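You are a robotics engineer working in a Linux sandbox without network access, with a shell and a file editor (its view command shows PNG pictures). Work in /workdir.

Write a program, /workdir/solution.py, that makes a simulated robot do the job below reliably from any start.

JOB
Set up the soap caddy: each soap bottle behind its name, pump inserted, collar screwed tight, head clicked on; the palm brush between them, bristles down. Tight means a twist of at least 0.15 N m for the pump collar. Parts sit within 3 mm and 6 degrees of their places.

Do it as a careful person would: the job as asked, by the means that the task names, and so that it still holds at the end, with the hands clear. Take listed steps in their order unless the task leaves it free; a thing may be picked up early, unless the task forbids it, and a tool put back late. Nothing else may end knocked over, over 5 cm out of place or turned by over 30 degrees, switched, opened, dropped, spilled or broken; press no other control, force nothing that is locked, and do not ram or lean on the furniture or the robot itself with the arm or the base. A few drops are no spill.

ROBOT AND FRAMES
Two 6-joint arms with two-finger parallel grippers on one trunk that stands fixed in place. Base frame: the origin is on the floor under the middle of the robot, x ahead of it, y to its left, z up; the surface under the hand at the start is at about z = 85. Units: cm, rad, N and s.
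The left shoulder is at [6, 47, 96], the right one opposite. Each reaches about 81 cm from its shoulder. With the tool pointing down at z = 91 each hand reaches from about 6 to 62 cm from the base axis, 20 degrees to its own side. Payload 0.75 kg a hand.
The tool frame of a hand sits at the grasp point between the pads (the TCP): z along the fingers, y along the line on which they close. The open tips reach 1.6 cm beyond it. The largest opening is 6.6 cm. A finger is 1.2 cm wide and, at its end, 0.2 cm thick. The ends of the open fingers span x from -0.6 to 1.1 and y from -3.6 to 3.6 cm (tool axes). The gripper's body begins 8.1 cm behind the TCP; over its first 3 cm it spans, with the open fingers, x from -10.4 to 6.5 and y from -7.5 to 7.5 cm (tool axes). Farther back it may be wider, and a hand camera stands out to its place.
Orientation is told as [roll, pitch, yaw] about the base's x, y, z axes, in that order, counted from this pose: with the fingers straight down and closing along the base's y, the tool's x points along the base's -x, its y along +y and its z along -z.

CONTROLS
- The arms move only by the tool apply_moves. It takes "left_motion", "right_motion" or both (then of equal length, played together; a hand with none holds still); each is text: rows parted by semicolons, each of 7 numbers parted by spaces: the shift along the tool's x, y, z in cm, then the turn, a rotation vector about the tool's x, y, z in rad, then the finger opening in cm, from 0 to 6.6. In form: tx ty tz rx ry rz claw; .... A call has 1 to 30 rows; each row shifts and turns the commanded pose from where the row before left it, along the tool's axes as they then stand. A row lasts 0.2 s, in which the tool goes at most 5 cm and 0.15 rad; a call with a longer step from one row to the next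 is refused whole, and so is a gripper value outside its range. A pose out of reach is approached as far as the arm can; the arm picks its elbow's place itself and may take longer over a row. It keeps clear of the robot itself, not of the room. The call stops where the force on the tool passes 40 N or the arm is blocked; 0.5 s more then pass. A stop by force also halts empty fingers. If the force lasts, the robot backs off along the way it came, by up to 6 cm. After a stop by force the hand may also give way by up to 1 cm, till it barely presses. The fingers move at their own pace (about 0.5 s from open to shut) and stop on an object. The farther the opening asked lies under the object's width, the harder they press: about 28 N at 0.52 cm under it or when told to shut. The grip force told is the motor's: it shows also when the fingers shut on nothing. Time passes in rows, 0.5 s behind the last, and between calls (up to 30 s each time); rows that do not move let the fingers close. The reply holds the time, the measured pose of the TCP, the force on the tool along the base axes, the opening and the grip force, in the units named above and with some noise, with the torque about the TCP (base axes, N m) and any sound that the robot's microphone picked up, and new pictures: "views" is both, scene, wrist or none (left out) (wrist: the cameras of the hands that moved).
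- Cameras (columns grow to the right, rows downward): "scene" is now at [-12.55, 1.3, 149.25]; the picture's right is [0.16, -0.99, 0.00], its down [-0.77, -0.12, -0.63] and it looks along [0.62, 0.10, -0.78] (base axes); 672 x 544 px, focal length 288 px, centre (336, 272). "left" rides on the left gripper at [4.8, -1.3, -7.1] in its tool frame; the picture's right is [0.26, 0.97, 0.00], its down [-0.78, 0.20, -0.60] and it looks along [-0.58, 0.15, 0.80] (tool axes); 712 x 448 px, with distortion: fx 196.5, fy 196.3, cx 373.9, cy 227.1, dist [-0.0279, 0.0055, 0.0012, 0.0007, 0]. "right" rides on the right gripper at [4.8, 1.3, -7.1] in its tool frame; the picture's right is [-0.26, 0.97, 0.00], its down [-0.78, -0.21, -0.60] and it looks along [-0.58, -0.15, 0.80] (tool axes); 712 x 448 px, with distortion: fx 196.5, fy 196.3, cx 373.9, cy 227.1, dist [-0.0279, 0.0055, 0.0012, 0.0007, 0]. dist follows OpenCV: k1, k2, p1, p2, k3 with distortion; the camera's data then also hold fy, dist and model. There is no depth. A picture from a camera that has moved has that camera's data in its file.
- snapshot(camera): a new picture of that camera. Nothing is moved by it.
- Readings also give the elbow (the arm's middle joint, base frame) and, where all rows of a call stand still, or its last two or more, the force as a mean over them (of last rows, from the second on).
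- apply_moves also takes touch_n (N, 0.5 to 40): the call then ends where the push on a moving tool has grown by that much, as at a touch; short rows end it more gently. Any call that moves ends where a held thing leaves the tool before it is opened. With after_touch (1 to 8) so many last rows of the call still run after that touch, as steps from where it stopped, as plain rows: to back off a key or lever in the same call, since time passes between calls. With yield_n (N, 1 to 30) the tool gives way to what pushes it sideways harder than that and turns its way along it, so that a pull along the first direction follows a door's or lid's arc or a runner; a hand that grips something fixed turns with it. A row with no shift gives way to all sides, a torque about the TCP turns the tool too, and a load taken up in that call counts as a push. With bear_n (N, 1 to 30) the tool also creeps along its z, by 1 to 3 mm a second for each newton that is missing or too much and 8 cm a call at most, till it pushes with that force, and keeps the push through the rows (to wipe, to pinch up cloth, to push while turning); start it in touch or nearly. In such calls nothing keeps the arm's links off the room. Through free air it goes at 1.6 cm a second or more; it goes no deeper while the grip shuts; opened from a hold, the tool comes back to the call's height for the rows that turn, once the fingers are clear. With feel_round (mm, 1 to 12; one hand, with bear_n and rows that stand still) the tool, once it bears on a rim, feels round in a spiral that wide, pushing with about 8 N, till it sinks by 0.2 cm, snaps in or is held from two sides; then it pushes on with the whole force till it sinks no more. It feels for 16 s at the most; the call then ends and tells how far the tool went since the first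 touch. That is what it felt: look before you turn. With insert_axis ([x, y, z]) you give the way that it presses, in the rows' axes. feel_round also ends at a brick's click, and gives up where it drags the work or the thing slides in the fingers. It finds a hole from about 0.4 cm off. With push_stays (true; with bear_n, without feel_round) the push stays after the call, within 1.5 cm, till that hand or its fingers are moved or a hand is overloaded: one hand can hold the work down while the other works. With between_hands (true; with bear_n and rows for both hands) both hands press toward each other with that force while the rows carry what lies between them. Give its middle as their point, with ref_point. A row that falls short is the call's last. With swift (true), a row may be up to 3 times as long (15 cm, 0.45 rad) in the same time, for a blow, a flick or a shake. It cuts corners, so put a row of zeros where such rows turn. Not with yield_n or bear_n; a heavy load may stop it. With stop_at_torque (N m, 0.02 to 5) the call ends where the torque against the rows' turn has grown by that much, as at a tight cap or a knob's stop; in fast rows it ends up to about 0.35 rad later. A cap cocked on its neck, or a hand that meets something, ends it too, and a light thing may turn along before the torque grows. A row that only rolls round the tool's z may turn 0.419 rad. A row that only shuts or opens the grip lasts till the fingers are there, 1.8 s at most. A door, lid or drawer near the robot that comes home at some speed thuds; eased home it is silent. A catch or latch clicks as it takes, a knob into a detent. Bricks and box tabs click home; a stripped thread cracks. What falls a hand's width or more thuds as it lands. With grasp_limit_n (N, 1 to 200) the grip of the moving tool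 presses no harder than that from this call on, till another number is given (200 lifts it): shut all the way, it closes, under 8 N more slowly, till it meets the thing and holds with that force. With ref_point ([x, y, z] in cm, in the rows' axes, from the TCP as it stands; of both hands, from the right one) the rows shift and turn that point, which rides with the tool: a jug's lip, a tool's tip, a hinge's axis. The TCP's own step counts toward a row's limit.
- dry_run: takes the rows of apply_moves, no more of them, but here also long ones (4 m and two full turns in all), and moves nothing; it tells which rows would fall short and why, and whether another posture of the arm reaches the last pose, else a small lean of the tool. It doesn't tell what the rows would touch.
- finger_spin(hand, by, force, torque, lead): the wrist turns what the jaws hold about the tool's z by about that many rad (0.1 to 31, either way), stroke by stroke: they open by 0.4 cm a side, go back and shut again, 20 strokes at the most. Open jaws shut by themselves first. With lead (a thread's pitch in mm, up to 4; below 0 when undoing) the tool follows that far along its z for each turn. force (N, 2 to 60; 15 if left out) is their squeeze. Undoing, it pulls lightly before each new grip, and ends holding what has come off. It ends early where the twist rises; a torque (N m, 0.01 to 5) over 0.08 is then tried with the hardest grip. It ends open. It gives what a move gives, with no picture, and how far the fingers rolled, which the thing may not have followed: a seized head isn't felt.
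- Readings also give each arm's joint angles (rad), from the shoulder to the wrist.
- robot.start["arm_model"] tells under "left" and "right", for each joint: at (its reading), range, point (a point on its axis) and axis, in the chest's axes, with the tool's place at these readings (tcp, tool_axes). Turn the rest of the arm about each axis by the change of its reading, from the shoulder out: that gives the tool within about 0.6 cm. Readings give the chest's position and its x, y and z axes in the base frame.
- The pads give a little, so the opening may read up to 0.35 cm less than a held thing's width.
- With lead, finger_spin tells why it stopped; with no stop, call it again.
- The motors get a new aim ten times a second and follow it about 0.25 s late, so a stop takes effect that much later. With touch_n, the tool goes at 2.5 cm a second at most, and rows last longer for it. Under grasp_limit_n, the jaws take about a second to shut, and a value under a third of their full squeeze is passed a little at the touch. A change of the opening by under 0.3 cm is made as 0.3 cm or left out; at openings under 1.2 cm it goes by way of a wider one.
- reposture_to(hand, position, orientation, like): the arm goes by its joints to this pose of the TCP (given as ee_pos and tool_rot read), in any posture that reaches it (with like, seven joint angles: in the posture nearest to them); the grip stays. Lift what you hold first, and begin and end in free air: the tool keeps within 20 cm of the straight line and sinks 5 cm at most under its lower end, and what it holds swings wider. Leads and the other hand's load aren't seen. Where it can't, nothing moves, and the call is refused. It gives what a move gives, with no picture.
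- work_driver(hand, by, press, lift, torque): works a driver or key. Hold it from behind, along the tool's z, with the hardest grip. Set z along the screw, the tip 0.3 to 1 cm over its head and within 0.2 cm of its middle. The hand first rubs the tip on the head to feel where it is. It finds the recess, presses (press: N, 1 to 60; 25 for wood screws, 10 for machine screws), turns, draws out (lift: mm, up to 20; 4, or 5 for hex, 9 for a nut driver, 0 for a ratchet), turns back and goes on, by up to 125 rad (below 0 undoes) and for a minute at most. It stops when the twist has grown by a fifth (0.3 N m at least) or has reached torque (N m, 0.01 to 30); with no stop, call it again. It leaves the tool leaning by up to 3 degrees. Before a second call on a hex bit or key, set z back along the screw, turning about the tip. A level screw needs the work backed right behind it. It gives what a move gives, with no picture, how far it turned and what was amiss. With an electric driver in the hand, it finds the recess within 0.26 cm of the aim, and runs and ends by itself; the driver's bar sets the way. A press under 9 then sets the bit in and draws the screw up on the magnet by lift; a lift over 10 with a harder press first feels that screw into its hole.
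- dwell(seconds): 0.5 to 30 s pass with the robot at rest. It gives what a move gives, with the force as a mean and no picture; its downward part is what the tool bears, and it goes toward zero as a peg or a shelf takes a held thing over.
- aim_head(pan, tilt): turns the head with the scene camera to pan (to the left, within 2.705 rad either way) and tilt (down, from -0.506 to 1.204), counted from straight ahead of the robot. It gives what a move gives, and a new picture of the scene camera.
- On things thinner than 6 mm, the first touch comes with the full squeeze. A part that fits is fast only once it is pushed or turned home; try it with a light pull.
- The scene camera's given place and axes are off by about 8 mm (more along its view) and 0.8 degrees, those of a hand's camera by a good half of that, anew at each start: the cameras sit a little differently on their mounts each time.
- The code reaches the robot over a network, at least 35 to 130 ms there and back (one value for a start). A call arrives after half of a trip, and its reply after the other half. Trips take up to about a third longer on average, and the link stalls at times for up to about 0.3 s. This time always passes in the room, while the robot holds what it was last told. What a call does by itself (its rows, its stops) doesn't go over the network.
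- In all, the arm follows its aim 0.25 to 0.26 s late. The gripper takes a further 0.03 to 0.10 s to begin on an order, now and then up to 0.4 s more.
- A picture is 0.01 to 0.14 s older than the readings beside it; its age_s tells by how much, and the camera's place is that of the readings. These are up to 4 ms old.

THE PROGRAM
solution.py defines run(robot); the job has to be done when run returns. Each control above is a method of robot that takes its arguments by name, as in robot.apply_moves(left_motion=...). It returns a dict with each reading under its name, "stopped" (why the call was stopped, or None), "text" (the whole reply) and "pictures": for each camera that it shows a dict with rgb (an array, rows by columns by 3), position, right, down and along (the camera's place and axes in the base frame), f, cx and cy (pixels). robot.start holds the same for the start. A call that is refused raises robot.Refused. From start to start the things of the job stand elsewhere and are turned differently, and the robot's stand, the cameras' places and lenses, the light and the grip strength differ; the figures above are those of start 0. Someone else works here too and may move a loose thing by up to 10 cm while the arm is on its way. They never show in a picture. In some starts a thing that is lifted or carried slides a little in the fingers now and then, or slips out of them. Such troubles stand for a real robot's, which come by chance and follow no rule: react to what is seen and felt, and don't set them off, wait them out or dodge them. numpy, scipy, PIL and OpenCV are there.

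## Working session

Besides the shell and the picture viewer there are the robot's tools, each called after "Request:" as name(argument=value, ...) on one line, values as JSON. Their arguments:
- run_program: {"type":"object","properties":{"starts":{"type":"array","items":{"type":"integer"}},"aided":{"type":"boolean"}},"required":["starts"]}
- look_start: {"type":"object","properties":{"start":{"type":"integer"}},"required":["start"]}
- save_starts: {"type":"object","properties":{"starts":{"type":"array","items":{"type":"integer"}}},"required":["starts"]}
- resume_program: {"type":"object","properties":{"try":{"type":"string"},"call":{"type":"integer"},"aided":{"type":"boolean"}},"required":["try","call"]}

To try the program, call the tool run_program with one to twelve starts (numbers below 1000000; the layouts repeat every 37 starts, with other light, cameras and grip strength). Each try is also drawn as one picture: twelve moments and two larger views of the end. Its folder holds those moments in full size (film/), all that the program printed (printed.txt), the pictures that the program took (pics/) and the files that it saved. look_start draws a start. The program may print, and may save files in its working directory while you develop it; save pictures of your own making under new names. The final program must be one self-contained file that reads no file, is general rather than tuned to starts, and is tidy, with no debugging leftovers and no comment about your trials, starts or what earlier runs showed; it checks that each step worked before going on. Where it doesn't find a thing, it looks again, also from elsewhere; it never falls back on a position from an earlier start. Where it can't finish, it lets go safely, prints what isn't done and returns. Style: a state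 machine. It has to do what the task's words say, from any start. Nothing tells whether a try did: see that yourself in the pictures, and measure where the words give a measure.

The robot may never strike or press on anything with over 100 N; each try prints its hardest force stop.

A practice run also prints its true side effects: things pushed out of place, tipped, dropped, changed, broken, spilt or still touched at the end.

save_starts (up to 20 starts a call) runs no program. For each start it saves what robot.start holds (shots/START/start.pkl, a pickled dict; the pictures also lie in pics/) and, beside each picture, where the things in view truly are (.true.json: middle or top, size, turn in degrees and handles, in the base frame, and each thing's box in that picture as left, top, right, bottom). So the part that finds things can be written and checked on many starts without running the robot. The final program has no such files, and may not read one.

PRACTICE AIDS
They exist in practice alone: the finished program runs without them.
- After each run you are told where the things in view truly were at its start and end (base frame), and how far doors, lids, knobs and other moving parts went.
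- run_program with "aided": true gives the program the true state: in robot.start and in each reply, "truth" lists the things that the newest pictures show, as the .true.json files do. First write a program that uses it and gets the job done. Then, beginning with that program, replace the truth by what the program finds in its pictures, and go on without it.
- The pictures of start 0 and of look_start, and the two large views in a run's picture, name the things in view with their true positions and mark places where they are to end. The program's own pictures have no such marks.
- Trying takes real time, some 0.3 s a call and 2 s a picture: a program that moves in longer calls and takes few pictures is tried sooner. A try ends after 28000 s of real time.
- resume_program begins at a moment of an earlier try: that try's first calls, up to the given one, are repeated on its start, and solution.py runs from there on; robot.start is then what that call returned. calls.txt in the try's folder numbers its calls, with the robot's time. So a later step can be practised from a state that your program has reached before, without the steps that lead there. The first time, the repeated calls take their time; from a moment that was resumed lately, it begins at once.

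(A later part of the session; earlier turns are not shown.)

```bash
cd /workdir && cat src/e_plan.py
```

```text
# ---------------------------------------------------------------- planning

HAND_BOXES = np.array([[(-0.5, 0, -8.5), (3.5, 7.5, 1.2)], [(4.75, 0, -8.2), (1.75, 2.5, 1.3)],
                       [(-6.7, 0, -11.6), (3.7, 2.2, 1.9)], [(0, 0, -15), (3, 3, 5.3)]])
NEAR_LIMIT, FAR_LIMIT = 32.0, 69.0
BACK_OFF = 8.0
SPINS = np.radians(np.arange(-180, 180, 10))
LEANS = (0.0, 0.25, 0.45, 0.65, 0.85, 1.05, 1.25, 1.45, 1.65)
FALLEN_LEANS = [way * lean for lean in np.arange(0.25, 2.7, 0.2) for way in (1, -1)]


class Grip(NamedTuple):
    """Where and how the fingers take a part."""
    height: float   # of the gripped point on the part's axis
    pad: tuple      # where that point lies in the tool's axes
    width: float    # the opening read while the part is held
    opening: float  # the opening with which the fingers come and go
    lean: float     # the best angle between the tool and the part's axis; None to pinch the part's end faces

    def hold(self, lean):
        axes = leaning(0, lean) if self.lean else about(0, np.sign(lean) * np.pi / 2)
        return Hold(self, self.height * UP - axes @ self.pad, axes)

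    def leans(self, fallen):
        """The leans that are worth trying, each with its cost."""
        if not self.lean:
            return [(0.0, 1), (0.0, -1)]
        return [(1.5 * abs(abs(lean) - self.lean), lean) for lean in (FALLEN_LEANS if fallen else LEANS)]


class Hold(NamedTuple):
    """The pose of the TCP, and the direction of the held thing's top, in the axes of that thing or of its spot."""
    grip: Grip
    point: np.ndarray
    axes: np.ndarray
    top: np.ndarray = UP

    def spun(self, angles):
        return Hold(self.grip, *(about_z(angles) @ part for part in self[1:]))

    def tipped(self, angle):
        """The axes of the held thing when it is tipped about the line on which the fingers close."""
        return turn(-angle * np.sign(self.axes[2, 0]) * self.axes[:, 1])

    def laid(self, axes, shape):
        """The hold as seen from a spot on which the thing rests with these axes."""
        origin = np.r_[axes[:2, 2] * shape.height / 2, (shape.skin @ axes[2]).min()]
        return Hold(self.grip, axes @ self.point - origin, axes @ self.axes, axes[:, 2])

    def tool_on(self, thing):
        return thing.at(self.point), thing.axes @ self.axes

    def thing_at(self, point, axes):
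        return point - axes @ self.axes.T @ self.point, axes @ self.axes.T


BOTTLE_GRIP = Grip(7.2, (0.35, 0, 0.2), 5.0, OPEN, 0.55)
COLLAR_GRIP = Grip(1.25, (0.3, 0, 0.8), 3.3, 5.0, 0.35)
FALLEN_BOTTLE_GRIPS = [Grip(height, (0.35, 0, 0.4), 5.0, OPEN, 1.05) for height in (7.0, 4.5, 2.0)] + [
    Grip(10.8, (0.3, 0, 0.6), 2.5, 4.2, 1.05)]
# The first grip of a part is the one with which it can be seated.
GRIPS = {
    "dish bottle": [BOTTLE_GRIP],
    "hand bottle": [BOTTLE_GRIP],
    "insert": [Grip(10.9, (0.3, 0, 0.7), 0.8, 3.2, 0.5)],
    "collar": [COLLAR_GRIP],
    "head": [Grip(1.4, (0.3, 0, 0.7), 2.3, 4.2, 0.35)],
    "brush": [Grip(6.1, (0.3, 0, 0.5), 3.1, 5.0, 0.8)],
    "fallen dish bottle": FALLEN_BOTTLE_GRIPS,
    "fallen hand bottle": FALLEN_BOTTLE_GRIPS,
    "fallen insert": [Grip(10.6, (0.3, 0, 0.9), 0.9, 2.6, 1.05), Grip(7.0, (0.3, 0, 0.9), 1.3, 2.8, 1.55),
                      Grip(3.5, (0.3, 0, 1.2), 0.6, 2.2, 1.55)],
    "fallen collar": [Grip(0.9, (0.3, 0, 0.9), 3.3, 4.8, 0.85), Grip(0.9, (0.3, 0, 1.2), 1.7, 3.2, None)],
    # A fallen head is turned over between the tip of its spout and its back.
    "fallen head": [Grip(1.55, (0.3, side, 0.9), 4.6, 6.2, 0.85) for side in (1.2, -1.2)] + [Grip(1.1, (0.3, 0, 0.9), 2.1, 3.6, None)],
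    "fallen brush": [Grip(6.1, (0.3, 0, 0.6), 3.1, 4.8, 1.05), Grip(2.8, (0.3, 0, 0.5), 4.3, 6.0, 1.25)],
}
# How far a part sinks once it has begun to enter its seat.
DEPTH = {"dish bottle": 2.2, "hand bottle": 2.2, "insert": 8.5, "collar": 4.2, "head": 1.3, "brush": 2.2}


class Approach(NamedTuple):
    """A way to a thing: the arm, its hold before the spin about the thing's axis, and the way back."""
    cost: float
    arm: Arm
    hold: Hold
    spin: float
    away: np.ndarray

    def spun_hold(self):
        return self.hold.spun(self.spin)

    def tool_on(self, thing, back=0.0):
        point, axes = self.spun_hold().tool_on(thing)
        return point + back * self.away, axes


def finger_points(opening):
    sections = [section for near, far, count in zip(FINGER, FINGER[1:], (4, 2, 1, 1, 2))
                for section in np.linspace(near, far, count, endpoint=False)]
    corners = np.array([finger_corners(section, opening, side) for section in sections for side in (-1, 1)])
    return np.concatenate([corners, (corners[:, :2] + corners[:, 2:]) / 2], 1).reshape(-1, 3)


def arm_cloud(arm, joints, opening, load=NOTHING):
    """Points on the hand, its load and the forearm, and the room that each of them needs."""
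    fingers, body = finger_points(opening), np.vstack([box_points(middle, half, 3.0) for middle, half in HAND_BOXES])
    point, axes, pivots, _ = arm.true_chain(joints)
    hand = point[..., None, :] + np.vstack([fingers, body, load]) @ inverse(axes)
    forearm = np.linspace(pivots[..., 3, :], pivots[..., 2, :], 8, axis=-2)
    return np.concatenate([hand, forearm], -2), np.repeat([0.15, 0.7, 0.3, 4.5], [len(fingers), len(body), len(load), 8])


def clearance(arm, joints, opening, obstacles, load=NOTHING, partner=None):
    """Spare room, up to 2 cm, between an arm and the counter, the obstacles and the other arm."""
    cloud, needs = arm_cloud(arm, joints, opening, load)
    distances = np.minimum(cloud[..., 2] - COUNTER + 0.6 * (needs < 0.2), needs + 2)
    for thing in obstacles:
        distances = np.minimum(distances, thing.distance(cloud, needs + 2))
    other, other_needs = partner or arm_cloud(arm.partner, arm.partner.joints, arm.partner.gap)
    near = ((cloud > other.min(0) - 12) & (cloud < other.max(0) + 12)).all(-1)
    gaps, nearest = cKDTree(other).query(cloud[near])
    distances[near] = np.minimum(distances[near], gaps - 1.8 * other_needs[nearest] - 0.2)
    return (distances - needs).min(-1)


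def crowding(room):
    return np.where(room > 0, 3 * ramp(room, 1.2, 0) ** 2, np.inf)


def path_strain(arm, paths):
    """The worst strain along each path; infinite where the wrist would have to flip."""
    smooth = (np.abs(np.diff(paths, axis=-2)).max((-1, -2)) < 0.9) & (np.ptp(np.sign(paths[..., 4]), axis=-1) == 0)
    return np.where(smooth, arm.strain(paths).max(-1), np.inf)


def in_view(arm, joints, points):
    """Which of the points the hand's camera would see past the fingers and their load."""
    position, axes = arm.camera_pose(joints)
    local = (points - position[..., None, :]) @ axes
    return (sample(arm.lens.free, arm.lens.pixels(local)) > 0.99) & (local[..., 2] > 3)


def plan_approach(arm, thing, hold, obstacles, rise, picking):
    """The best way for a hand to come to a thing, or leave it, while the thing can rise straight up."""
    (points, axes), grip = hold.spun(SPINS).tool_on(thing), hold.grip
    best = Approach(np.inf, arm, hold, 0.0, UP)
    for aways in (-axes[..., 2], np.tile(UP, (len(SPINS), 1))):
        shifts = np.stack([BACK_OFF * aways, 0.4 * BACK_OFF * aways, 0 * aways] + [0 * aways + k * rise * UP for k in (0.5, 1)], 1)
        paths = arm.solve(points[:, None] + shifts, np.repeat(axes[:, None], 5, 1))
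        costs = path_strain(arm, paths) + 0.6 * np.abs(paths[:, 2, 3]) + 0.3 * (paths[:, 2, 5] / np.pi) ** 2
        # What is laid down is easier to take again with its top toward the robot.
        costs += 5 * ramp(hold.spun(SPINS).top[:, 0], 0.0, 0.8)
        if picking:
            position, camera = arm.camera_pose(paths[:, :2])
            sight = np.einsum("nki,nkij->nkj", thing.on_axis(grip.height) - position, camera)
            costs += 3 * ramp((sight[..., 1] / sight[..., 2]).min(1), -0.7, -1.0)
            shut = finger_points(grip.width + 1.2) @ inverse(axes) + points[:, None]
            costs += 3 * ramp(thing.distance(shut, 1.0).min(1), 0.2, -0.2)
        if picking and thing.kind == "head" and grip.lean:
            spout = axes[..., 1] @ thing.axes[:, 0]
            costs += crowding(30 * (-spout * np.sign(grip.pad[1]) - 0.96) if grip.pad[1] else 2 * (0.7 - np.abs(spout)))
        hopeful = np.flatnonzero(costs < min(best.cost, 50))
        if len(hopeful):
            room = clearance(arm, paths[hopeful], grip.opening, obstacles).min(1)
            if picking:
                room = np.minimum(room, 3 * clearance(arm, paths[hopeful, :3], grip.opening, thing.family()).min(1))
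            costs = costs[hopeful] + crowding(room)
            if costs.min() < best.cost:
                k = hopeful[np.argmin(costs)]
                best = Approach(float(costs.min()), arm, hold, SPINS[k], aways[k])
    return best


def plan_picks(arms, part, grips, obstacles, rise):
    """For each hand and hold, the hold's cost and a function that works out the best approach to the part."""
    holds = sorted(((cost, grip.hold(lean)) for grip in grips for cost, lean in grip.leans(part.fallen)), key=lambda entry: entry[0])
    return [(cost, cache(partial(plan_approach, arm, part, hold, obstacles, rise, True))) for cost, hold in holds for arm in arms]


def plan_transfer(picks, goal, obstacles, rise, lay=lambda hold: hold):
    """The best of the picks that also lets the same hand put the part at the goal, laid there in a given way."""
    best = Approach(np.inf, None, None, 0.0, UP)
    for cost, pick in picks:
        if cost < best.cost:
            cost += pick().cost
        if cost < best.cost:
            cost += plan_approach(pick().arm, goal, lay(pick().spun_hold()), obstacles, rise, False).cost
        if cost < best.cost:
            best = pick()._replace(cost=cost)
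    return best


def plan_route(arm, goal, obstacles, load=NOTHING):
    """A joint path to the goal, by way of raised postures where the straight one is crowded."""
    def detours(joints):
        point, axes = arm.pose(joints)
        inward = unit((arm.shoulder - point) * [1, 1, 0])
        shifts = np.array([up * UP + back * inward for up, back in ((5, 0), (10, 0), (6, 7), (16, 0), (13, 10), (22, 14))])
        if len(load):
            shifts[:, 0] = np.maximum(shifts[:, 0], min(0, NEAR_LIMIT - point[0]))
        postures = arm.postures(point + shifts, np.tile(axes, (len(shifts), 1, 1)), joints)
        return [joints] + [posture for posture in postures if np.isfinite(arm.strain(posture))]

    routes = [np.array([arm.joints, first, second, goal]) for first, second in product(detours(arm.joints), detours(goal))]
    routes.sort(key=lambda route: np.linalg.norm(np.diff(arm.pose(route)[0], axis=0), axis=1).sum())
    best, best_room = None, -np.inf
    for route in routes:
        path = np.vstack([arm.sweep(a, b) for a, b in zip(route, route[1:]) if np.any(a != b)] or [goal])
        steps = np.vstack([arm.joints, path])
        steps = np.insert(steps, range(1, len(steps)), (steps[1:] + steps[:-1]) / 2, axis=0)
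        points, room = arm.pose(steps)[0], clearance(arm, steps, max(arm.gap, arm.opening), obstacles, load)
        room = np.minimum(room, max(FAR_LIMIT, points[0, 0], points[-1, 0]) + 2 - points[:, 0])
        needed = np.min([room[end] + 0.25 * np.linalg.norm(points - points[end], axis=1) for end in (0, -1)], 0)
        spare = (room - np.minimum(needed, 1.9)).min()
        if spare > best_room:
            best, best_room = path, spare
        if spare > -0.2:
            break
    if best_room < -1.2 or clearance(arm, goal, arm.opening, obstacles, load) < -0.6:
        arm.mishaps.append(goal)
        raise Setback("there is no clear route")
    return best


def plan_views_near(arm, point, axes, tilts, marks, obstacles, load):
    """Two postures near a pose, tilted by one of the tilts, from which the camera best fixes the place of the marks."""
    ahead = unit(cross(axes[:, 1], UP))
    frame = np.array([ahead, cross(UP, ahead), UP])
    grid = np.array(list(product((3, 0, -4, -8, -13), (-7, -3.5, 0, 3.5, 7), (0, 3, 7, 11), tilts)))
    tilted = Rotation.from_rotvec(grid[:, 3:] * frame[1]).as_matrix() @ axes
    postures = arm.postures(point + grid[:, :3] @ frame, tilted)
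    shares = in_view(arm, postures, marks).mean(-1)
    usable = (arm.strain(postures) < 4) & (shares > 0.3)
    if len(load):
        usable &= arm.pose(postures)[0][:, 0] > min(NEAR_LIMIT, point[0] - 1)
    usable[usable] = clearance(arm, postures[usable], arm.gap, obstacles, load) > 0.8
    if not usable.any():
        raise Setback("the seat cannot be seen from nearby")
    postures, shares, offsets = postures[usable], shares[usable], np.linalg.norm(grid[usable] * [1, 1, 1, 15], axis=1)
    sights = marks.mean(0) - arm.camera_pose(postures)[0]
    across = np.eye(3) - unit(sights)[:, :, None] * unit(sights)[:, None]
    knowledge = across * (shares ** 2 / np.maximum((sights ** 2).sum(1), 100))[:, None, None]
    doubt = np.linalg.inv(knowledge[:, None] + knowledge + np.diag([1e-5, 1e-5, 4e-4]))
    burdens = 0.025 * offsets + 0.06 * arm.strain(postures)
    costs = np.sqrt(doubt[..., 0, 0] + doubt[..., 1, 1]) * (1 + burdens[:, None] + burdens)
    pair = sorted(set(np.unravel_index(np.argmin(costs), costs.shape)), key=lambda k: -offsets[k])
    return postures[pair]


def lookouts(arm, marks, obstacles, floor, seed=0):
    """Random postures above a floor from which the camera sees most of the marks, and how much of them."""
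    random, count = np.random.default_rng(seed), 6000
    points = marks.mean(0) * [1, 1, 0] + random.uniform([-24, -18, floor], [16, 18, floor + 9], (count, 3))
    axes = leaning(arm.heading_to(points) + random.uniform(-0.8, 0.8, count), random.uniform(0, 1.1, count),
                   random.choice([0, 1, 2], count) * random.uniform(-1.6, 1.6, count))
    postures = arm.postures(points, axes)
    postures = postures[(arm.strain(postures) < 1.0) & (points[:, 0] > 20) & (np.abs(postures[:, 3]) < 1.3)]
    shares = in_view(arm, postures, marks).mean(-1)
    ample = np.flatnonzero(shares > 0.8 * shares.max(initial=0))[:400]
    postures, shares = postures[ample], shares[ample]
    cloud, needs = arm_cloud(arm, postures, OPEN)
    safe = (cloud[..., 2] - needs > floor - 3).all(1) & (cloud[..., 0] < FAR_LIMIT + 2).all(1) & (shares > 0)
    safe &= clearance(arm, postures, OPEN, obstacles) > 1.9
    return postures[safe], shares[safe]


def spread_out(arm, postures, spot, count):
    """Of the postures, the one that looks most steeply at a spot, and others that see it from far apart."""
    sights = unit(arm.camera_pose(postures)[0] - spot)
    chosen = [np.argmax(sights[:, 2])]
    while len(chosen) < count:
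        chosen.append(np.argmin((sights @ sights[chosen].T).max(1) + (sights[:, 2] < 0.7)))
    return postures[np.unique(chosen)]


def lookout_behind(arm, marks, outward, obstacles):
    """A posture from which the camera sees marks on a face that is turned away from the robot, or None."""
    random, count = np.random.default_rng(0), 4000
    cameras = marks.mean(0) + np.outer(random.uniform(5, 15, count), outward) + random.uniform([0, -9, 14], [0, 9, 22], (count, 3))
    axes = leaning(arm.heading_to(cameras) + random.uniform(-0.7, 0.7, count), random.uniform(0, 1.1, count),
                   random.uniform(-3.0, 3.0, count))
    postures = arm.postures(cameras - axes @ arm.mount()[0], axes)
    merit = in_view(arm, postures, marks).mean(-1) * (unit(cameras - marks.mean(0)) @ outward) * (arm.strain(postures) < 2)
    for k in np.argsort(-merit)[:300]:
        cloud, needs = arm_cloud(arm, postures[k], OPEN)
        low, far = (cloud[:, 2] - needs).min() < COUNTER + 11, cloud[:, 0].max() > FAR_LIMIT + 1
        if merit[k] > 0.15 and not low and not far and clearance(arm, postures[k], OPEN, obstacles) > 1.9:
            return postures[k]
    return None


class Twist(NamedTuple):
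    """How one hand holds a bottle while the other turns its collar, from a first spin to a last."""
    cost: float
    brace: Approach
    turner: Approach
    last_spin: float


def plan_strokes(arm, collar, obstacles, partner):
    """The best approach for turning a collar clockwise beside the other hand, and the spin at which a stroke ends."""
    opening, best = COLLAR_GRIP.opening, (Approach(np.inf, arm, None, 0.0, UP), 0.0)
    spins = arm.heading_to(collar.foot) + np.radians(np.arange(100, -101, -5))
    for lean in (0.0, 0.3, 0.55, 0.8, 1.0, 1.2):
        hold = COLLAR_GRIP.hold(lean)
        points, axes = hold.spun(spins).tool_on(collar)
        postures = arm.postures(points, axes)
        costs = arm.strain(postures) + np.where(np.abs(postures[:, 3]) < 1.45, 0, np.inf)
        hopeful = costs < 3.5
        room = clearance(arm, postures[hopeful], opening, obstacles, partner=partner)
        costs[hopeful], costs[~hopeful] = costs[hopeful] + crowding(room), np.inf
        jumps = np.abs(np.diff(postures, axis=0)).max(1) > 0.3
        for first in np.flatnonzero(np.isfinite(costs)):
            spans = range(first + 6, min(first + 33, len(spins)))
            cost, last = min(((costs[first:k + 1].max() + 45 / (k - first) + 0.5 * lean, k)
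                              for k in spans if not jumps[first:k].any()), default=(np.inf, 0))
            if cost < best[0].cost:
                away = -axes[first, :, 2]
                ways = arm.solve(points[first] + np.outer([0, 3, 6], away), np.tile(axes[first], (3, 1, 1)), postures[first])
                if np.isfinite(path_strain(arm, ways)) and clearance(arm, ways, opening, obstacles, partner=partner).min() > 0:
                    best = Approach(cost, arm, hold, spins[first], away), spins[last]
    return best


def plan_twist(arms, bottle, collar, obstacles):
    """The best way for one hand to hold a bottle from the side while the other screws its collar on."""
    best, upright = Twist(np.inf, None, None, 0.0), Thing(bottle.kind, bottle.foot)
    bare = [thing for thing in obstacles if thing.kind != "collar" or thing not in bottle.family()]
    for arm, lean in product(arms, (1.1, 1.25, 1.4)):
        hold, options = BOTTLE_GRIP.hold(lean), []
        spins = arm.heading_to(bottle.foot) + np.radians(np.arange(-70, 71, 14))
        for spin, point, axes in zip(spins, *hold.spun(spins).tool_on(upright)):
            path = arm.solve(point - np.outer([7, 3.5, 0], axes[:, 2]), np.tile(axes, (3, 1, 1)))
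            cost = 0.6 * float(path_strain(arm, path))
            if cost < best.cost:
                cost += float(crowding(clearance(arm, path, OPEN, [t for t in obstacles if t is not bottle]).min()))
                options.append((Approach(cost, arm, hold, spin, -axes[:, 2]), path[-1]))
        for brace, posture in sorted(options, key=lambda option: option[0].cost)[:4]:
            if brace.cost + 1.4 < best.cost:
                partner = arm_cloud(arm, posture, BOTTLE_GRIP.width)
                turner, last_spin = plan_strokes(arm.partner, collar, bare, partner)
                if brace.cost + turner.cost < best.cost:
                    best = Twist(brace.cost + turner.cost, brace, turner, last_spin)
    return best
```

```bash
cd /workdir && cat src/f_scene.py
```

```text
# ---------------------------------------------------------------- what is on the counter

STOCK = {"caddy": 1, "stand": 1, "dish bottle": 1, "hand bottle": 1, "brush": 1, "collar": 2, "head": 2, "insert": 2,
         "scrubber": 1}
WORK_MIDDLE, WORK_EXTENT = np.array([51.5, 8.0, COUNTER]), (24.5, 53.0)
UPRIGHT_YAWS = {"caddy": range(40, 141, 5), "stand": range(0, 180, 10), "head": range(0, 360, 20),
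                "scrubber": range(0, 180, 10)}
LEAST_SCORE = {"caddy": 0.6, "stand": 0.45, "dish bottle": 0.45, "hand bottle": 0.35, "brush": 0.35,
               "collar": 0.6, "head": 0.62, "insert": 0.55, "scrubber": 0.4}
# The ways in which a part comes to rest when it falls: how far it is tipped, and how it is rolled about its axis.
RESTING = {"dish bottle": [(0, 0), (90, 0)], "hand bottle": [(0, 0), (90, 0)], "brush": [(0, 0), (95, 0), (180, 0)],
           "insert": [(84, 0), (105, 0), (66, 0)], "collar": [(0, 0), (90, 0), (180, 0)],
           "head": [(0, 0), (90, 77), (90, -77), (180, 0)]}
STAND_HOLES = [(-2.8, 0, 0.9), (2.8, 0, 0.9)]
ANYHOW = (0.6, 0.6, 0.3, 0.06, 0.06, 0.15)
ON_COUNTER = (0.8, 0.8, 0.08, 0, 0, 0.15)
IN_SEAT = (0.25, 0.25, 0.08, 0.004, 0.004, 0)
IN_FINGERS = (0.1, 0.03, 0.25, 0.02, 0.1, 0.04)
GOOD_SHARE = 0.42


def upright_poses(kind, spot):
    return [Thing(kind, spot, about_z(np.radians(yaw))) for yaw in UPRIGHT_YAWS.get(kind, [0])]


def resting_poses(kind, spot):
    """For each way of resting, the poses in which a fallen thing may lie over a spot."""
    for tip, roll in np.radians(RESTING[kind]):
        yaws = np.radians(range(0, 360, 12)) if np.sin(tip) > 0.1 or kind == "head" else [0.0]
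        poses = [Thing(kind, spot, about_z(yaw) @ about_y(tip) @ about_z(roll), True) for yaw in yaws]
        yield [pose.moved(np.r_[(spot - pose.middle())[:2], spot[2] - pose.at(pose.shape.skin)[:, 2].min()]) for pose in poses]


class Place(NamedTuple):
    """Where a part's foot goes: a point of the thing that takes it, or a spot on the counter with the part's axes there."""
    base: Thing
    point: np.ndarray
    attitude: np.ndarray = np.eye(3)

    def foot(self):
        return self.base.at(self.point) if self.base else self.point


class Scene:
    """The things that rest on the counter, what they carry, the thing in a hand, and parts that have to be sought."""

    def __init__(self):
        self.loose, self.held, self.missing = [], None, []

    def things(self, without=None):
        left_out = without.family() if without else []
        return [thing for root in self.loose for thing in root.family() if thing not in left_out]

    def all_of(self, kind):
        roots = self.loose + self.missing + ([self.held] if self.held else [])
        return [thing for root in roots for thing in root.family() if thing.kind == kind]

    def one(self, kind):
        return next(iter(self.all_of(kind)), None)

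    def lineage(self, thing):
        """The things that carry a thing, from the counter up, and the thing itself."""
        return [carrier for carrier in self.things() if thing in carrier.family()]

    def remove(self, thing):
        carriers = self.lineage(thing)
        (carriers[-2].carries if len(carriers) > 1 else self.loose).remove(thing)

    def lose(self, part):
        """Note that a part has to be sought, starting from where it was last."""
        if part is self.held:
            self.held = None
        else:
            self.remove(part)
        self.missing.append(part)
        part.set_aside = False

    def regain(self, part, pose, seats):
        """Note where a missing part is; it may be in one of the seats."""
        part.place(pose.foot, pose.axes)
        part.fallen = part.tilt() > 0.2
        if not part.fallen:
            part.straighten(part.foot)
        self.missing.remove(part)
        for seat in seats:
            if norm(part.foot - seat.foot()) < 1.0 and not part.fallen:
                return seat.base.take(part, seat.point)
        self.loose.append(part)

    def others(self, thing):
        return [other for other in self.things() if other is not thing]

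    def match(self, thing, view, radius):
        """Search round a thing's place. Returns the best score, the pose there, and how much of it should show."""
        wide = radius > 5
        free = uncovered(view, self.things(thing) if wide else self.others(thing))
        expected = (sample(free, view.project(thing.outline(view)[0])) > 0.5).mean()
        if thing.kind == "head":
            turns = np.radians(range(-180, 180, 20))
        elif len(thing.shape.boxes) or thing.tilt() > 0.5:
            turns = np.radians(range(-48, 49, 6) if wide else range(-12, 13, 4))
        else:
            turns = [0.0]
        found = search(view, free, [thing.moved(rotation=about_z(angle)) for angle in turns], (radius, radius))
        return (*(found[0] if found else (0.0, thing)), expected)

    def discover(self, kind, view, spot, extent):
        """Add the things of a kind that stand upright in a view and are not known yet. Inserts come with their stand."""
        missing = STOCK[kind] - len(self.all_of(kind))
        if missing <= 0 or kind == "insert":
            return
        found = [thing for score, thing in search(view, uncovered(view, self.things()), upright_poses(kind, spot), extent)
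                 if score > LEAST_SCORE[kind] and self.plausible(thing)]
        self.loose += found[:missing]
        if found and kind == "stand":
            for hole in STAND_HOLES[:STOCK["insert"] - len(self.all_of("insert"))]:
                found[0].take(Thing("insert", hole), hole)

    def plausible(self, thing):
        skin = thing.at(thing.shape.skin)
        return all(other.distance(skin, 0.0).min() > -0.9 for other in self.things(thing))

    def take_stock(self, view):
        """Bring the known things up to date from a wide view, and add those that are missing."""
        for thing in sorted(self.loose, key=lambda thing: list(STOCK).index(thing.kind)):
            score, _, expected = self.match(thing, view, 1.6)
            if not thing.fallen and expected > 0.3 and score < 0.75 * expected * LEAST_SCORE[thing.kind]:
                score, pose, _ = self.match(thing, view, 12.0)
                if score > LEAST_SCORE[thing.kind] * (0.7 if thing.carries else 1.0):
                    thing.place(pose.foot, pose.axes)
                elif expected > 0.8 and not thing.carries and thing.kind != "caddy":
                    self.loose.remove(thing)
        for kind in STOCK:
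            self.discover(kind, view, WORK_MIDDLE, WORK_EXTENT)

    def guesses(self, kind, view, spot, extent):
        """Scored poses in which a part may have come to rest round a spot, the best three for each way of resting."""
        free = uncovered(view, self.things())
        return [found for trials in resting_poses(kind, spot) for found in search(view, free, trials, extent)[:3]]

    def identify(self, part, views, spot, extent, seats):
        """The pose of a missing part round a spot, or in one of the seats, that the views bear out best, and how well."""
        others = self.things()
        poses = [pose for view in views for _, pose in self.guesses(part.kind, view, spot, (extent, extent))]
        poses.sort(key=lambda pose: -support(pose, views, others))
        poses = [fit(pose, views, others, ANYHOW)[1] for pose in poses[:12]]
        poses += [fit(pose.moved(rotation=turn(np.pi * pose.axes[:, 0])), views, others, ANYHOW)[1] for pose in poses[:4]]
        poses = [pose for pose in poses if self.plausible(pose)]
        poses += [fit(pose, views, others, IN_SEAT)[1] for seat in seats for pose in upright_poses(part.kind, seat.foot())]
        return max(((support(pose, views, others) + 0.03 * pose.axes[:, 2] @ part.axes[:, 2], pose) for pose in poses),
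                   key=lambda result: result[0], default=(0.0, part))

    def refine(self, thing, view):
        """Mend a thing's place a little by one more close view."""
        share, pose = fit(thing, [view], self.others(thing), (0.08, 0.08, 0.02, 0, 0, 0.002), reaches=(5, 3, 2, 2))
        if share > GOOD_SHARE:
            thing.place(pose.foot, pose.axes)

    def best_fit(self, thing, views, spread):
        """Fit a thing to the edges that lie close to its outline, and to those that lie farther off."""
        return max((fit(thing, views, self.others(thing), spread, reaches=narrowing(first)) for first in (6, 18)), key=first_item)

    def locate(self, thing, views):
        """Fit a thing, and those that carry it, to close views. Returns whether it is there."""
        root, *carried = self.lineage(thing)
        share, pose = self.best_fit(root, views, ON_COUNTER)
        for radius, recent, enough in ((2.5, views, 0.7), (2.5, views[-1:], GOOD_SHARE), (12.0, views[-1:], GOOD_SHARE)):
            if share < enough:
                score, start, expected = self.match(root, views[-1], radius)
                if score > 0.2 and (expected > 0.3 or root is thing):
                    other_share, other_pose = fit(start, recent, self.things(root), ON_COUNTER, reaches=narrowing(9))
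                    if other_share > max(share + 0.08, GOOD_SHARE if radius < 5 else 0.6):
                        share, pose = other_share, other_pose
        for member, inner in zip([root] + carried, carried + [None]):
            if share > GOOD_SHARE * 0.8:
                member.place(pose.foot, pose.axes)
            if inner:
                share, pose = self.best_fit(inner, views, IN_SEAT)
        return share > GOOD_SHARE * 0.8

    def free_spots(self, view, room, near):
        """Spots on the counter with bare room around them: first those that are roomy and near a point, well apart."""
        spots = np.array(list(product(np.arange(33, 56, 1.5), np.arange(-30, 41, 1.5), [COUNTER])))
        discs = spots[:, None] + np.vstack([circle(0, radius, np.linspace(0, 6.2, 20)) for radius in np.linspace(0.8, room, 4)])
        rooms = cKDTree(np.vstack([thing.at(thing.shape.skin)[:, :2] for thing in self.things()])).query(spots[:, :2])[0]
        bare, chosen = (sample(view.colour, view.project(discs)).max((1, 2)) < 105) & (rooms > room), []
        for spot in spots[bare][np.argsort((np.linalg.norm(spots[:, :2] - near, axis=1) - 4 * np.minimum(rooms, 10))[bare])]:
            if all(norm(spot - other) > 4 for other in chosen):
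                chosen.append(spot)
        return chosen


HOLE_SPACING = 7.5
NAMES_READ = 0.12


def name_evidence(view, caddy, others):
    """Above zero if the green name shows at the caddy's +x end or the orange one at its -x end, below if swapped."""
    eye, evidence = caddy.local(view.position), 0.0
    face, ratio = np.sign(eye[1]) * 3.5, np.log((view.colour[..., 0] + 4) / (view.colour[..., 1] + 4))
    free = uncovered(view, [other for other in others if norm(other.middle() - view.position) < norm(caddy.foot - view.position) + 5])
    for end in (1, -1):
        patch = view.project(caddy.at([[end * x, face, z] for x in np.arange(4.0, 10.6, 0.1) for z in np.linspace(1.0, 2.0, 5)]))
        lettered, seen = np.repeat(np.abs(np.arange(4.0, 10.6, 0.1) - HOLE_SPACING) < 2.1, 5), sample(free, patch) > 0.99
        facing = unit(eye - [end * HOLE_SPACING, face, 1.5])[1] * np.sign(face)
        if facing > 0.25 and seen[lettered].mean() > 0.6 and seen[~lettered].mean() > 0.3:
            tinge = sample(ratio, patch)[seen & lettered].mean() - np.median(sample(ratio, patch)[seen & ~lettered])
            evidence -= end * np.sign(tinge) * np.clip(abs(tinge) - 0.03, 0, 0.15)
    return evidence
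```

```bash
cd /workdir && sed -n 1,360p src/g_job.py
```

```text
# ---------------------------------------------------------------- the job

BOTTLES = ("dish bottle", "hand bottle")
CADDY_FLOOR = 0.8
# How high the foot of a seated part lies over the foot of the insert or bottle that takes it.
SEAT_HEIGHT = {"insert": 3.1, "collar": 7.9, "head": 10.8}
# How nearly a part has to be over its seat, and how far above its place it may stop and still be in it.
SEATING, LOOSE_FIT = {"collar": (0.07, 1.3), "head": (0.07, 1.15)}, (0.13, 0.8)
THREAD_TRAVEL, THREAD_TURN = 0.6, 4 * np.pi
CLICK_TRAVEL = 0.6
CLICK_PUSHES = (15, 20, 25, 30, 35)
GIVE = 0.9
TWIST_WANTED = 0.28
MOST_SETBACKS = 8
STANDING, LYING = (0.0, 0.2), (1.57, 1.8)
WITHIN_REACH = np.array([39.0, 0.0])
HOPEFUL, CONVINCING = 0.3, 0.4


class State(Enum):
    FIND_CADDY = auto()
    CALIBRATE = auto()
    READ_NAMES = auto()
    SURVEY = auto()
    CHOOSE = auto()
    SEEK = auto()
    PLAN = auto()
    PICK = auto()
    CARRY = auto()
    SEAT = auto()
    LET_GO = auto()
    BRACE = auto()
    SCREW = auto()
    CLICK = auto()
    RECOVER = auto()
    FINISH = auto()
    DONE = auto()


class Step(NamedTuple):
    action: str
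    kind: str
    bottle: str = ""

    def __str__(self):
        return f"{self.action} the {self.kind}" + (f" of the {self.bottle}" if self.bottle not in ("", self.kind) else "")


def collar_on(bottle, share=1.0):
    """A collar that is screwed on to a bottle by a share of its thread."""
    return Thing("collar", bottle.foot + (SEAT_HEIGHT["insert"] + SEAT_HEIGHT["collar"] - share * THREAD_TRAVEL) * UP)


class Job:
    """The state machine. Each state has a method of its name, which returns the next state."""

    def __init__(self, robot):
        self.robot, self.scene = robot, Scene()
        self.arms = left, right = Arm(robot, "left"), Arm(robot, "right")
        left.partner, right.partner = right, left
        self.head_camera = self.overview = None
        self.holes, self.steps, self.step, self.setbacks = {}, [], None, Counter()
        # The part in transfer, its place, the way to either, its hold, and its likeness while that hold is known.
        self.part = self.place = self.way = self.hold = self.likeness = self.twist = None

    def run(self, state=State.FIND_CADDY):
        while state is not State.DONE:
            try:
                state = getattr(self, state.name.lower())()
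            except (Setback, self.robot.Refused) as setback:
                print(f"Setback in {state.name}: {setback}")
                self.setbacks[self.step] += 1
                state = State.FINISH if self.setbacks[self.step] > MOST_SETBACKS + 4 else State.RECOVER

    # Knowledge

    def base_of(self, step):
        """The thing that takes the step's part, if it is ready for it."""
        if step.kind not in SEAT_HEIGHT:
            return self.scene.one("caddy")
        bottle = self.scene.one(step.bottle)
        return bottle and bottle.part(step.bottle if step.kind == "insert" else "insert")

    def seated(self, step):
        """The part that sits in the step's seat, if there is one."""
        base, point, _ = self.seat_of(step)
        return base and base.part_at(point)

    def is_done(self, step):
        part = self.seated(step)
        return bool(part) and part.kind == step.kind and (step.action == "seat" or part.fast)

    def seat_of(self, step):
        if step.kind in SEAT_HEIGHT:
            return Place(self.base_of(step), SEAT_HEIGHT[step.kind] * UP)
        return Place(self.base_of(step), np.array([self.holes[step.kind], 0, CADDY_FLOOR]))

    def goal(self):
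        """The part, upright where it is to be put."""
        return Thing(self.part.kind, self.place.foot())

    def free_seats(self, kinds):
        """The empty places that take parts of these kinds."""
        seats = [self.seat_of(step) for step in self.steps if step.action == "seat" and step.kind in kinds]
        seats += [Place(stand, hole) for stand in self.scene.all_of("stand") for hole in STAND_HOLES if "insert" in kinds]
        return [seat for seat in seats if seat.base in self.scene.things() and not seat.base.part_at(seat.point)]

    def final_hold(self):
        """The hold as seen from the part's place. If it is not known, the fingers go down to just over the counter."""
        if not self.likeness:
            return Hold(self.hold.grip, 2.8 * UP, leaning(0, 0.5))
        return self.hold.laid(self.place.attitude, self.part.shape)

    def entry_depth(self):
        if not self.likeness:
            return self.part.shape.height
        return DEPTH[self.part.kind] if self.place.base else 0.0

    def rise_of(self, part):
        return DEPTH[part.kind] + 1.5 if part not in self.scene.loose else 3.0

    # Motion

    def load_of(self, arm):
        """Points on what the hand carries, in its own axes."""
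        if not self.scene.held or arm is not self.way.arm:
            return NOTHING
        point, axes = self.hold.tool_on(self.scene.held)
        return (np.vstack([thing.at(thing.shape.skin) for thing in self.scene.held.family()]) - point) @ axes

    def go(self, arm, posture):
        with suppress(Shortfall):
            return arm.travel(plan_route(arm, posture, self.scene.things(), self.load_of(arm)))
        arm.travel(plan_route(arm, posture, self.scene.things(), self.load_of(arm)))

    def park(self, arm):
        """Take an empty hand out of the way."""
        point = np.array([33.0, 42.0 * arm.side, 116.0])
        if norm(arm.pose()[0] - point) > 3 and not len(self.load_of(arm)):
            self.go(arm, arm.postures(point, leaning(arm.heading_to(point), 0.3)))

    def back_away(self, arm, away, distance=6.0):
        point, axes = arm.pose()
        arm.follow(arm.line(point + distance * away, axes, step=1.5))

    def lower(self, arm, point, axes):
        """Lower the tool in short steps till something holds it up. Returns how far above the point that is."""
        arm.anchor()
        level = arm.pose()[0][2]
        while level > point[2] - GIVE and arm.pose()[0][2] - level < GIVE:
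            level = max(level - 0.7, point[2] - GIVE - 0.01)
            arm.follow(arm.line(np.r_[point[:2], level], axes, arm.goal, 0.35), rest=1, touching=True)
        return arm.pose()[0][2] - point[2]

    def press(self, arm):
        """Bear down harder and harder till a snap is heard."""
        for push in CLICK_PUSHES:
            if "snap" not in arm.heard:
                point, axes = arm.pose()
                arm.follow(arm.line(point, axes, arm.goal).repeat(2, 0), rest=2, touching=True, push=push)
        return "snap" in arm.heard

    # Seeing

    def head_view(self):
        view = View(self.robot.snapshot(camera="scene")["pictures"]["scene"])
        view.position, view.axes = self.head_camera or (view.position, view.axes)
        for arm in self.arms:
            cloud, needs = arm_cloud(arm, arm.joints, arm.gap, self.load_of(arm))
            view.free[view.cover(cloud[needs < 1], 3) | view.cover(cloud[needs > 1], 20)] = 0
        return view

    def look(self, arm):
        """A hand's view; what the hand holds is checked in it and then struck from it."""
        view = arm.look()
        if len(self.load_of(arm)):
            self.check_hold(arm, view)
            view.free = uncovered(view, self.scene.held.family())
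        return view

    def check_hold(self, arm, view):
        """Make sure that the part is still in the hand, and find its new pose if it has slid."""
        part, (point, axes) = self.scene.held, arm.pose()
        if arm.gap < SHUT:
            raise Setback(f"the {part.kind} is no longer in the hand")
        part.place(*self.hold.thing_at(point, axes))
        if not self.likeness:
            return
        pivot, held = self.hold.grip.height, self.likeness
        frame = np.c_[cross(axes[:, 1], UP), axes[:, 1], UP]
        held.place(part.foot, part.axes)
        results = [(fit(held, [view], (), np.zeros(6), reaches=(2,))[0] + 0.18, held)]
        for sunk, swing in product((0.0, 0.4, 0.9), (0.0, -0.15, 0.15)) if results[0][0] < 1 else ():
            start = held.moved(-sunk * UP, turn(swing * axes[:, 1]), pivot)
            share, pose = fit(start, [view], (), IN_FINGERS, frame, pivot, narrowing(9))
            results.append((share - 0.6 * norm(turn_vector(pose.axes @ held.axes.T)), pose))
        share, pose = max(results, key=lambda result: result[0])
        if share < 0.45 or abs(arm.gap - self.hold.grip.width) > 0.7:
            self.likeness = None
            raise Setback(f"the {part.kind} has slid far in the fingers")
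        part.place(pose.foot, pose.axes)
        self.hold = Hold(self.hold.grip, part.local(point), part.axes.T @ axes)

    def watch(self, arm, thing, point, axes):
        """Fix a thing's place from two postures near a pose. Returns the views, or None if it is not there."""
        skin, views = thing.shape.skin, []
        marks = thing.at(skin[(skin[:, 2] > thing.shape.height - 3.4) | thing.fallen])
        tilts = (0.0, 0.3) if self.scene.held and self.part.kind in BOTTLES else (0.0, 0.33, 0.66)
        for posture in plan_views_near(arm, point, axes, tilts, marks, self.scene.things(), self.load_of(arm)):
            self.go(arm, posture)
            views.append(self.look(arm))
            before = thing.middle()
            found = self.scene.locate(thing, views)
            if found and norm(thing.middle() - before) > 2.5:
                return views[-1:]
        return views if found else None

    # States: getting ready

    def find_caddy(self):
        for arm in self.arms:
            arm.opening = OPEN
            self.park(arm)
        for spot in ((45, 8), (50, 25), (50, -10)):
            offset = np.r_[spot, COUNTER] - self.robot.start["pictures"]["scene"]["position"]
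            reply = self.robot.aim_head(pan=float(np.arctan2(offset[1], offset[0])), tilt=float(np.arcsin(-unit(offset)[2])))
            self.scene, self.head_camera = Scene(), None
            self.scene.take_stock(View(reply["pictures"]["scene"]))
            if self.scene.one("caddy"):
                return State.CALIBRATE
        raise Setback("the caddy is not in sight")

    def calibrate(self):
        caddy = self.scene.one("caddy")
        marks, views = caddy.at(box_points(*caddy.shape.boxes[0], 4.0)), []
        for arm in self.arms:
            postures, _ = lookouts(arm, marks, self.scene.things(), COUNTER + 19, self.setbacks[None])
            for posture in telling_postures(arm, postures, marks, 9):
                self.go(arm, posture)
                views.append(arm.look())
            self.park(arm)
        self.name_views = Calibration(self.arms, caddy, views).solve()
        if min(sum(view.arm is arm for view in self.name_views) for arm in self.arms) < 7:
            for arm in self.arms:
                arm.errors = np.zeros(15)
            raise Setback("the views of the caddy do not agree")
        view = self.head_view()
        if lock_on_caddy(view, caddy) < 0.5:
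            raise Setback("the caddy is not where the hands saw it")
        self.head_camera = view.position, view.axes
        self.scene.loose = [caddy]
        self.scene.take_stock(view)
        return State.READ_NAMES

    def read_names(self):
        caddy = self.scene.one("caddy")
        votes = [name_evidence(view, caddy, self.scene.others(caddy)) for view in self.name_views]
        far_side = np.sign(caddy.axes[0, 1]) * 3.5
        for arm, end in product(self.arms, (HOLE_SPACING, -HOLE_SPACING)):
            if abs(np.sum(votes)) < NAMES_READ:
                marks = caddy.at([[end + x, far_side, 1.5] for x in np.linspace(-2.5, 2.5, 9)])
                posture = lookout_behind(arm, marks, np.sign(far_side) * caddy.axes[:, 1], self.scene.things())
                if posture is not None:
                    self.park(arm.partner)
                    self.go(arm, posture)
                    view = arm.look()
                    self.scene.locate(caddy, [view])
                    votes.append(name_evidence(view, caddy, self.scene.others(caddy)))
        if abs(np.sum(votes)) < NAMES_READ:
            raise Setback("the names on the caddy cannot be read")
        dish_end = np.sign(np.sum(votes)) * HOLE_SPACING
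        self.holes = {"dish bottle": dish_end, "hand bottle": -dish_end, "brush": 0.0}
        bottles = sorted(BOTTLES, key=lambda kind: -caddy.at([self.holes[kind], 0, 0])[1])
        for bottle in bottles:
            self.steps += [Step("seat", bottle, bottle), Step("seat", "insert", bottle),
                           Step("seat", "collar", bottle), Step("tighten", "collar", bottle)]
        self.steps += [Step(action, "head", bottle) for bottle in bottles for action in ("seat", "click")]
        self.steps.append(Step("seat", "brush"))
        return State.SURVEY

    def survey(self):
        for arm in self.arms:
            self.park(arm)
        self.overview = self.head_view()
        self.scene.take_stock(self.overview)
        return State.CARRY if self.scene.held else State.CHOOSE

    # States: deciding

    def open_steps(self):
        """The steps that can be taken, in order. A bottle that was taken out for its collar waits for that."""
        blocked = set()
        for step in self.steps:
            bottle = self.scene.one(step.bottle)
            waits = (step.kind == step.bottle and bottle and bottle.set_aside
                     and not any(self.given_up(other) for other in self.steps if other.bottle == step.bottle)
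                     and not self.is_done(Step("tighten", "collar", step.bottle)))
            if self.is_done(step) or waits:
                continue
            if self.given_up(step) or (step.bottle in blocked and step.kind != step.bottle):
                blocked.add(step.bottle)
            else:
                yield step

    def given_up(self, step):
        return self.setbacks[step] >= MOST_SETBACKS

    def choose(self):
        self.step = next(self.open_steps(), None)
        if self.step is None:
            return State.FINISH
        if self.scene.missing:
            return State.SEEK
        if self.step.action == "click":
            return State.CLICK
        if self.step.kind == "collar":
            bottle = self.scene.one(self.step.bottle)
            self.twist = plan_twist(self.arms, bottle, collar_on(bottle), self.scene.things())
            if self.twist.cost > (50 if bottle.set_aside else 10.5):
                return self.set_aside(bottle)
            if self.step.action == "tighten":
                return State.BRACE
        return State.PLAN

    def spare_parts(self):
        in_use = [self.seated(step) for step in self.steps if self.is_done(step)]
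        return [part for part in self.scene.all_of(self.step.kind) if part not in in_use]

    def plan(self):
        parts = [part for part in self.spare_parts() if part.fallen] or self.spare_parts()
        if not parts:
            self.scene.missing.append(Thing(self.step.kind, WORK_MIDDLE))
            return State.SEEK
        if parts[0].fallen and self.step.kind != "insert":
            return self.turn_over(parts[0])
        way, part = min(((self.way_to_seat(part, self.scene.things(part), self.rise_of(part)), part) for part in parts),
                        key=lambda entry: entry[0].cost + 0.02 * norm(entry[1].foot - self.seat_of(self.step).foot()))
        if way.cost < 9:
            return self.begin(part, way, self.seat_of(self.step))
        if part.fallen:
            return self.turn_over(part)
        return self.set_aside(self.scene.one(self.step.bottle) if part.kind == "insert" else part)

    def begin(self, part, way, place):
        self.part, self.way, self.place = part, way, place
        return State.PICK

    def way_to_seat(self, part, obstacles, rise):
        picks = plan_picks(self.arms, part, part.entry_in(GRIPS)[:1], obstacles, rise)
        return plan_transfer(picks, Thing(part.kind, self.seat_of(self.step).foot()), obstacles, DEPTH[part.kind] + 1.5)

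    def set_aside(self, part):
        """Plan to put a part on a free spot, or a bottle into the other hole, from where the step can be done."""
        obstacles, best = self.scene.things(part), (np.inf, None, None)
        picks = plan_picks(self.arms, part, GRIPS[part.kind], obstacles, self.rise_of(part))
        places = self.free_seats(BOTTLES) if part.kind in BOTTLES and part.kind != self.step.kind else []
        places += [Place(None, spot) for spot in self.scene.free_spots(self.overview, 4.5, WITHIN_REACH)[:20]]
        for place in places:
```

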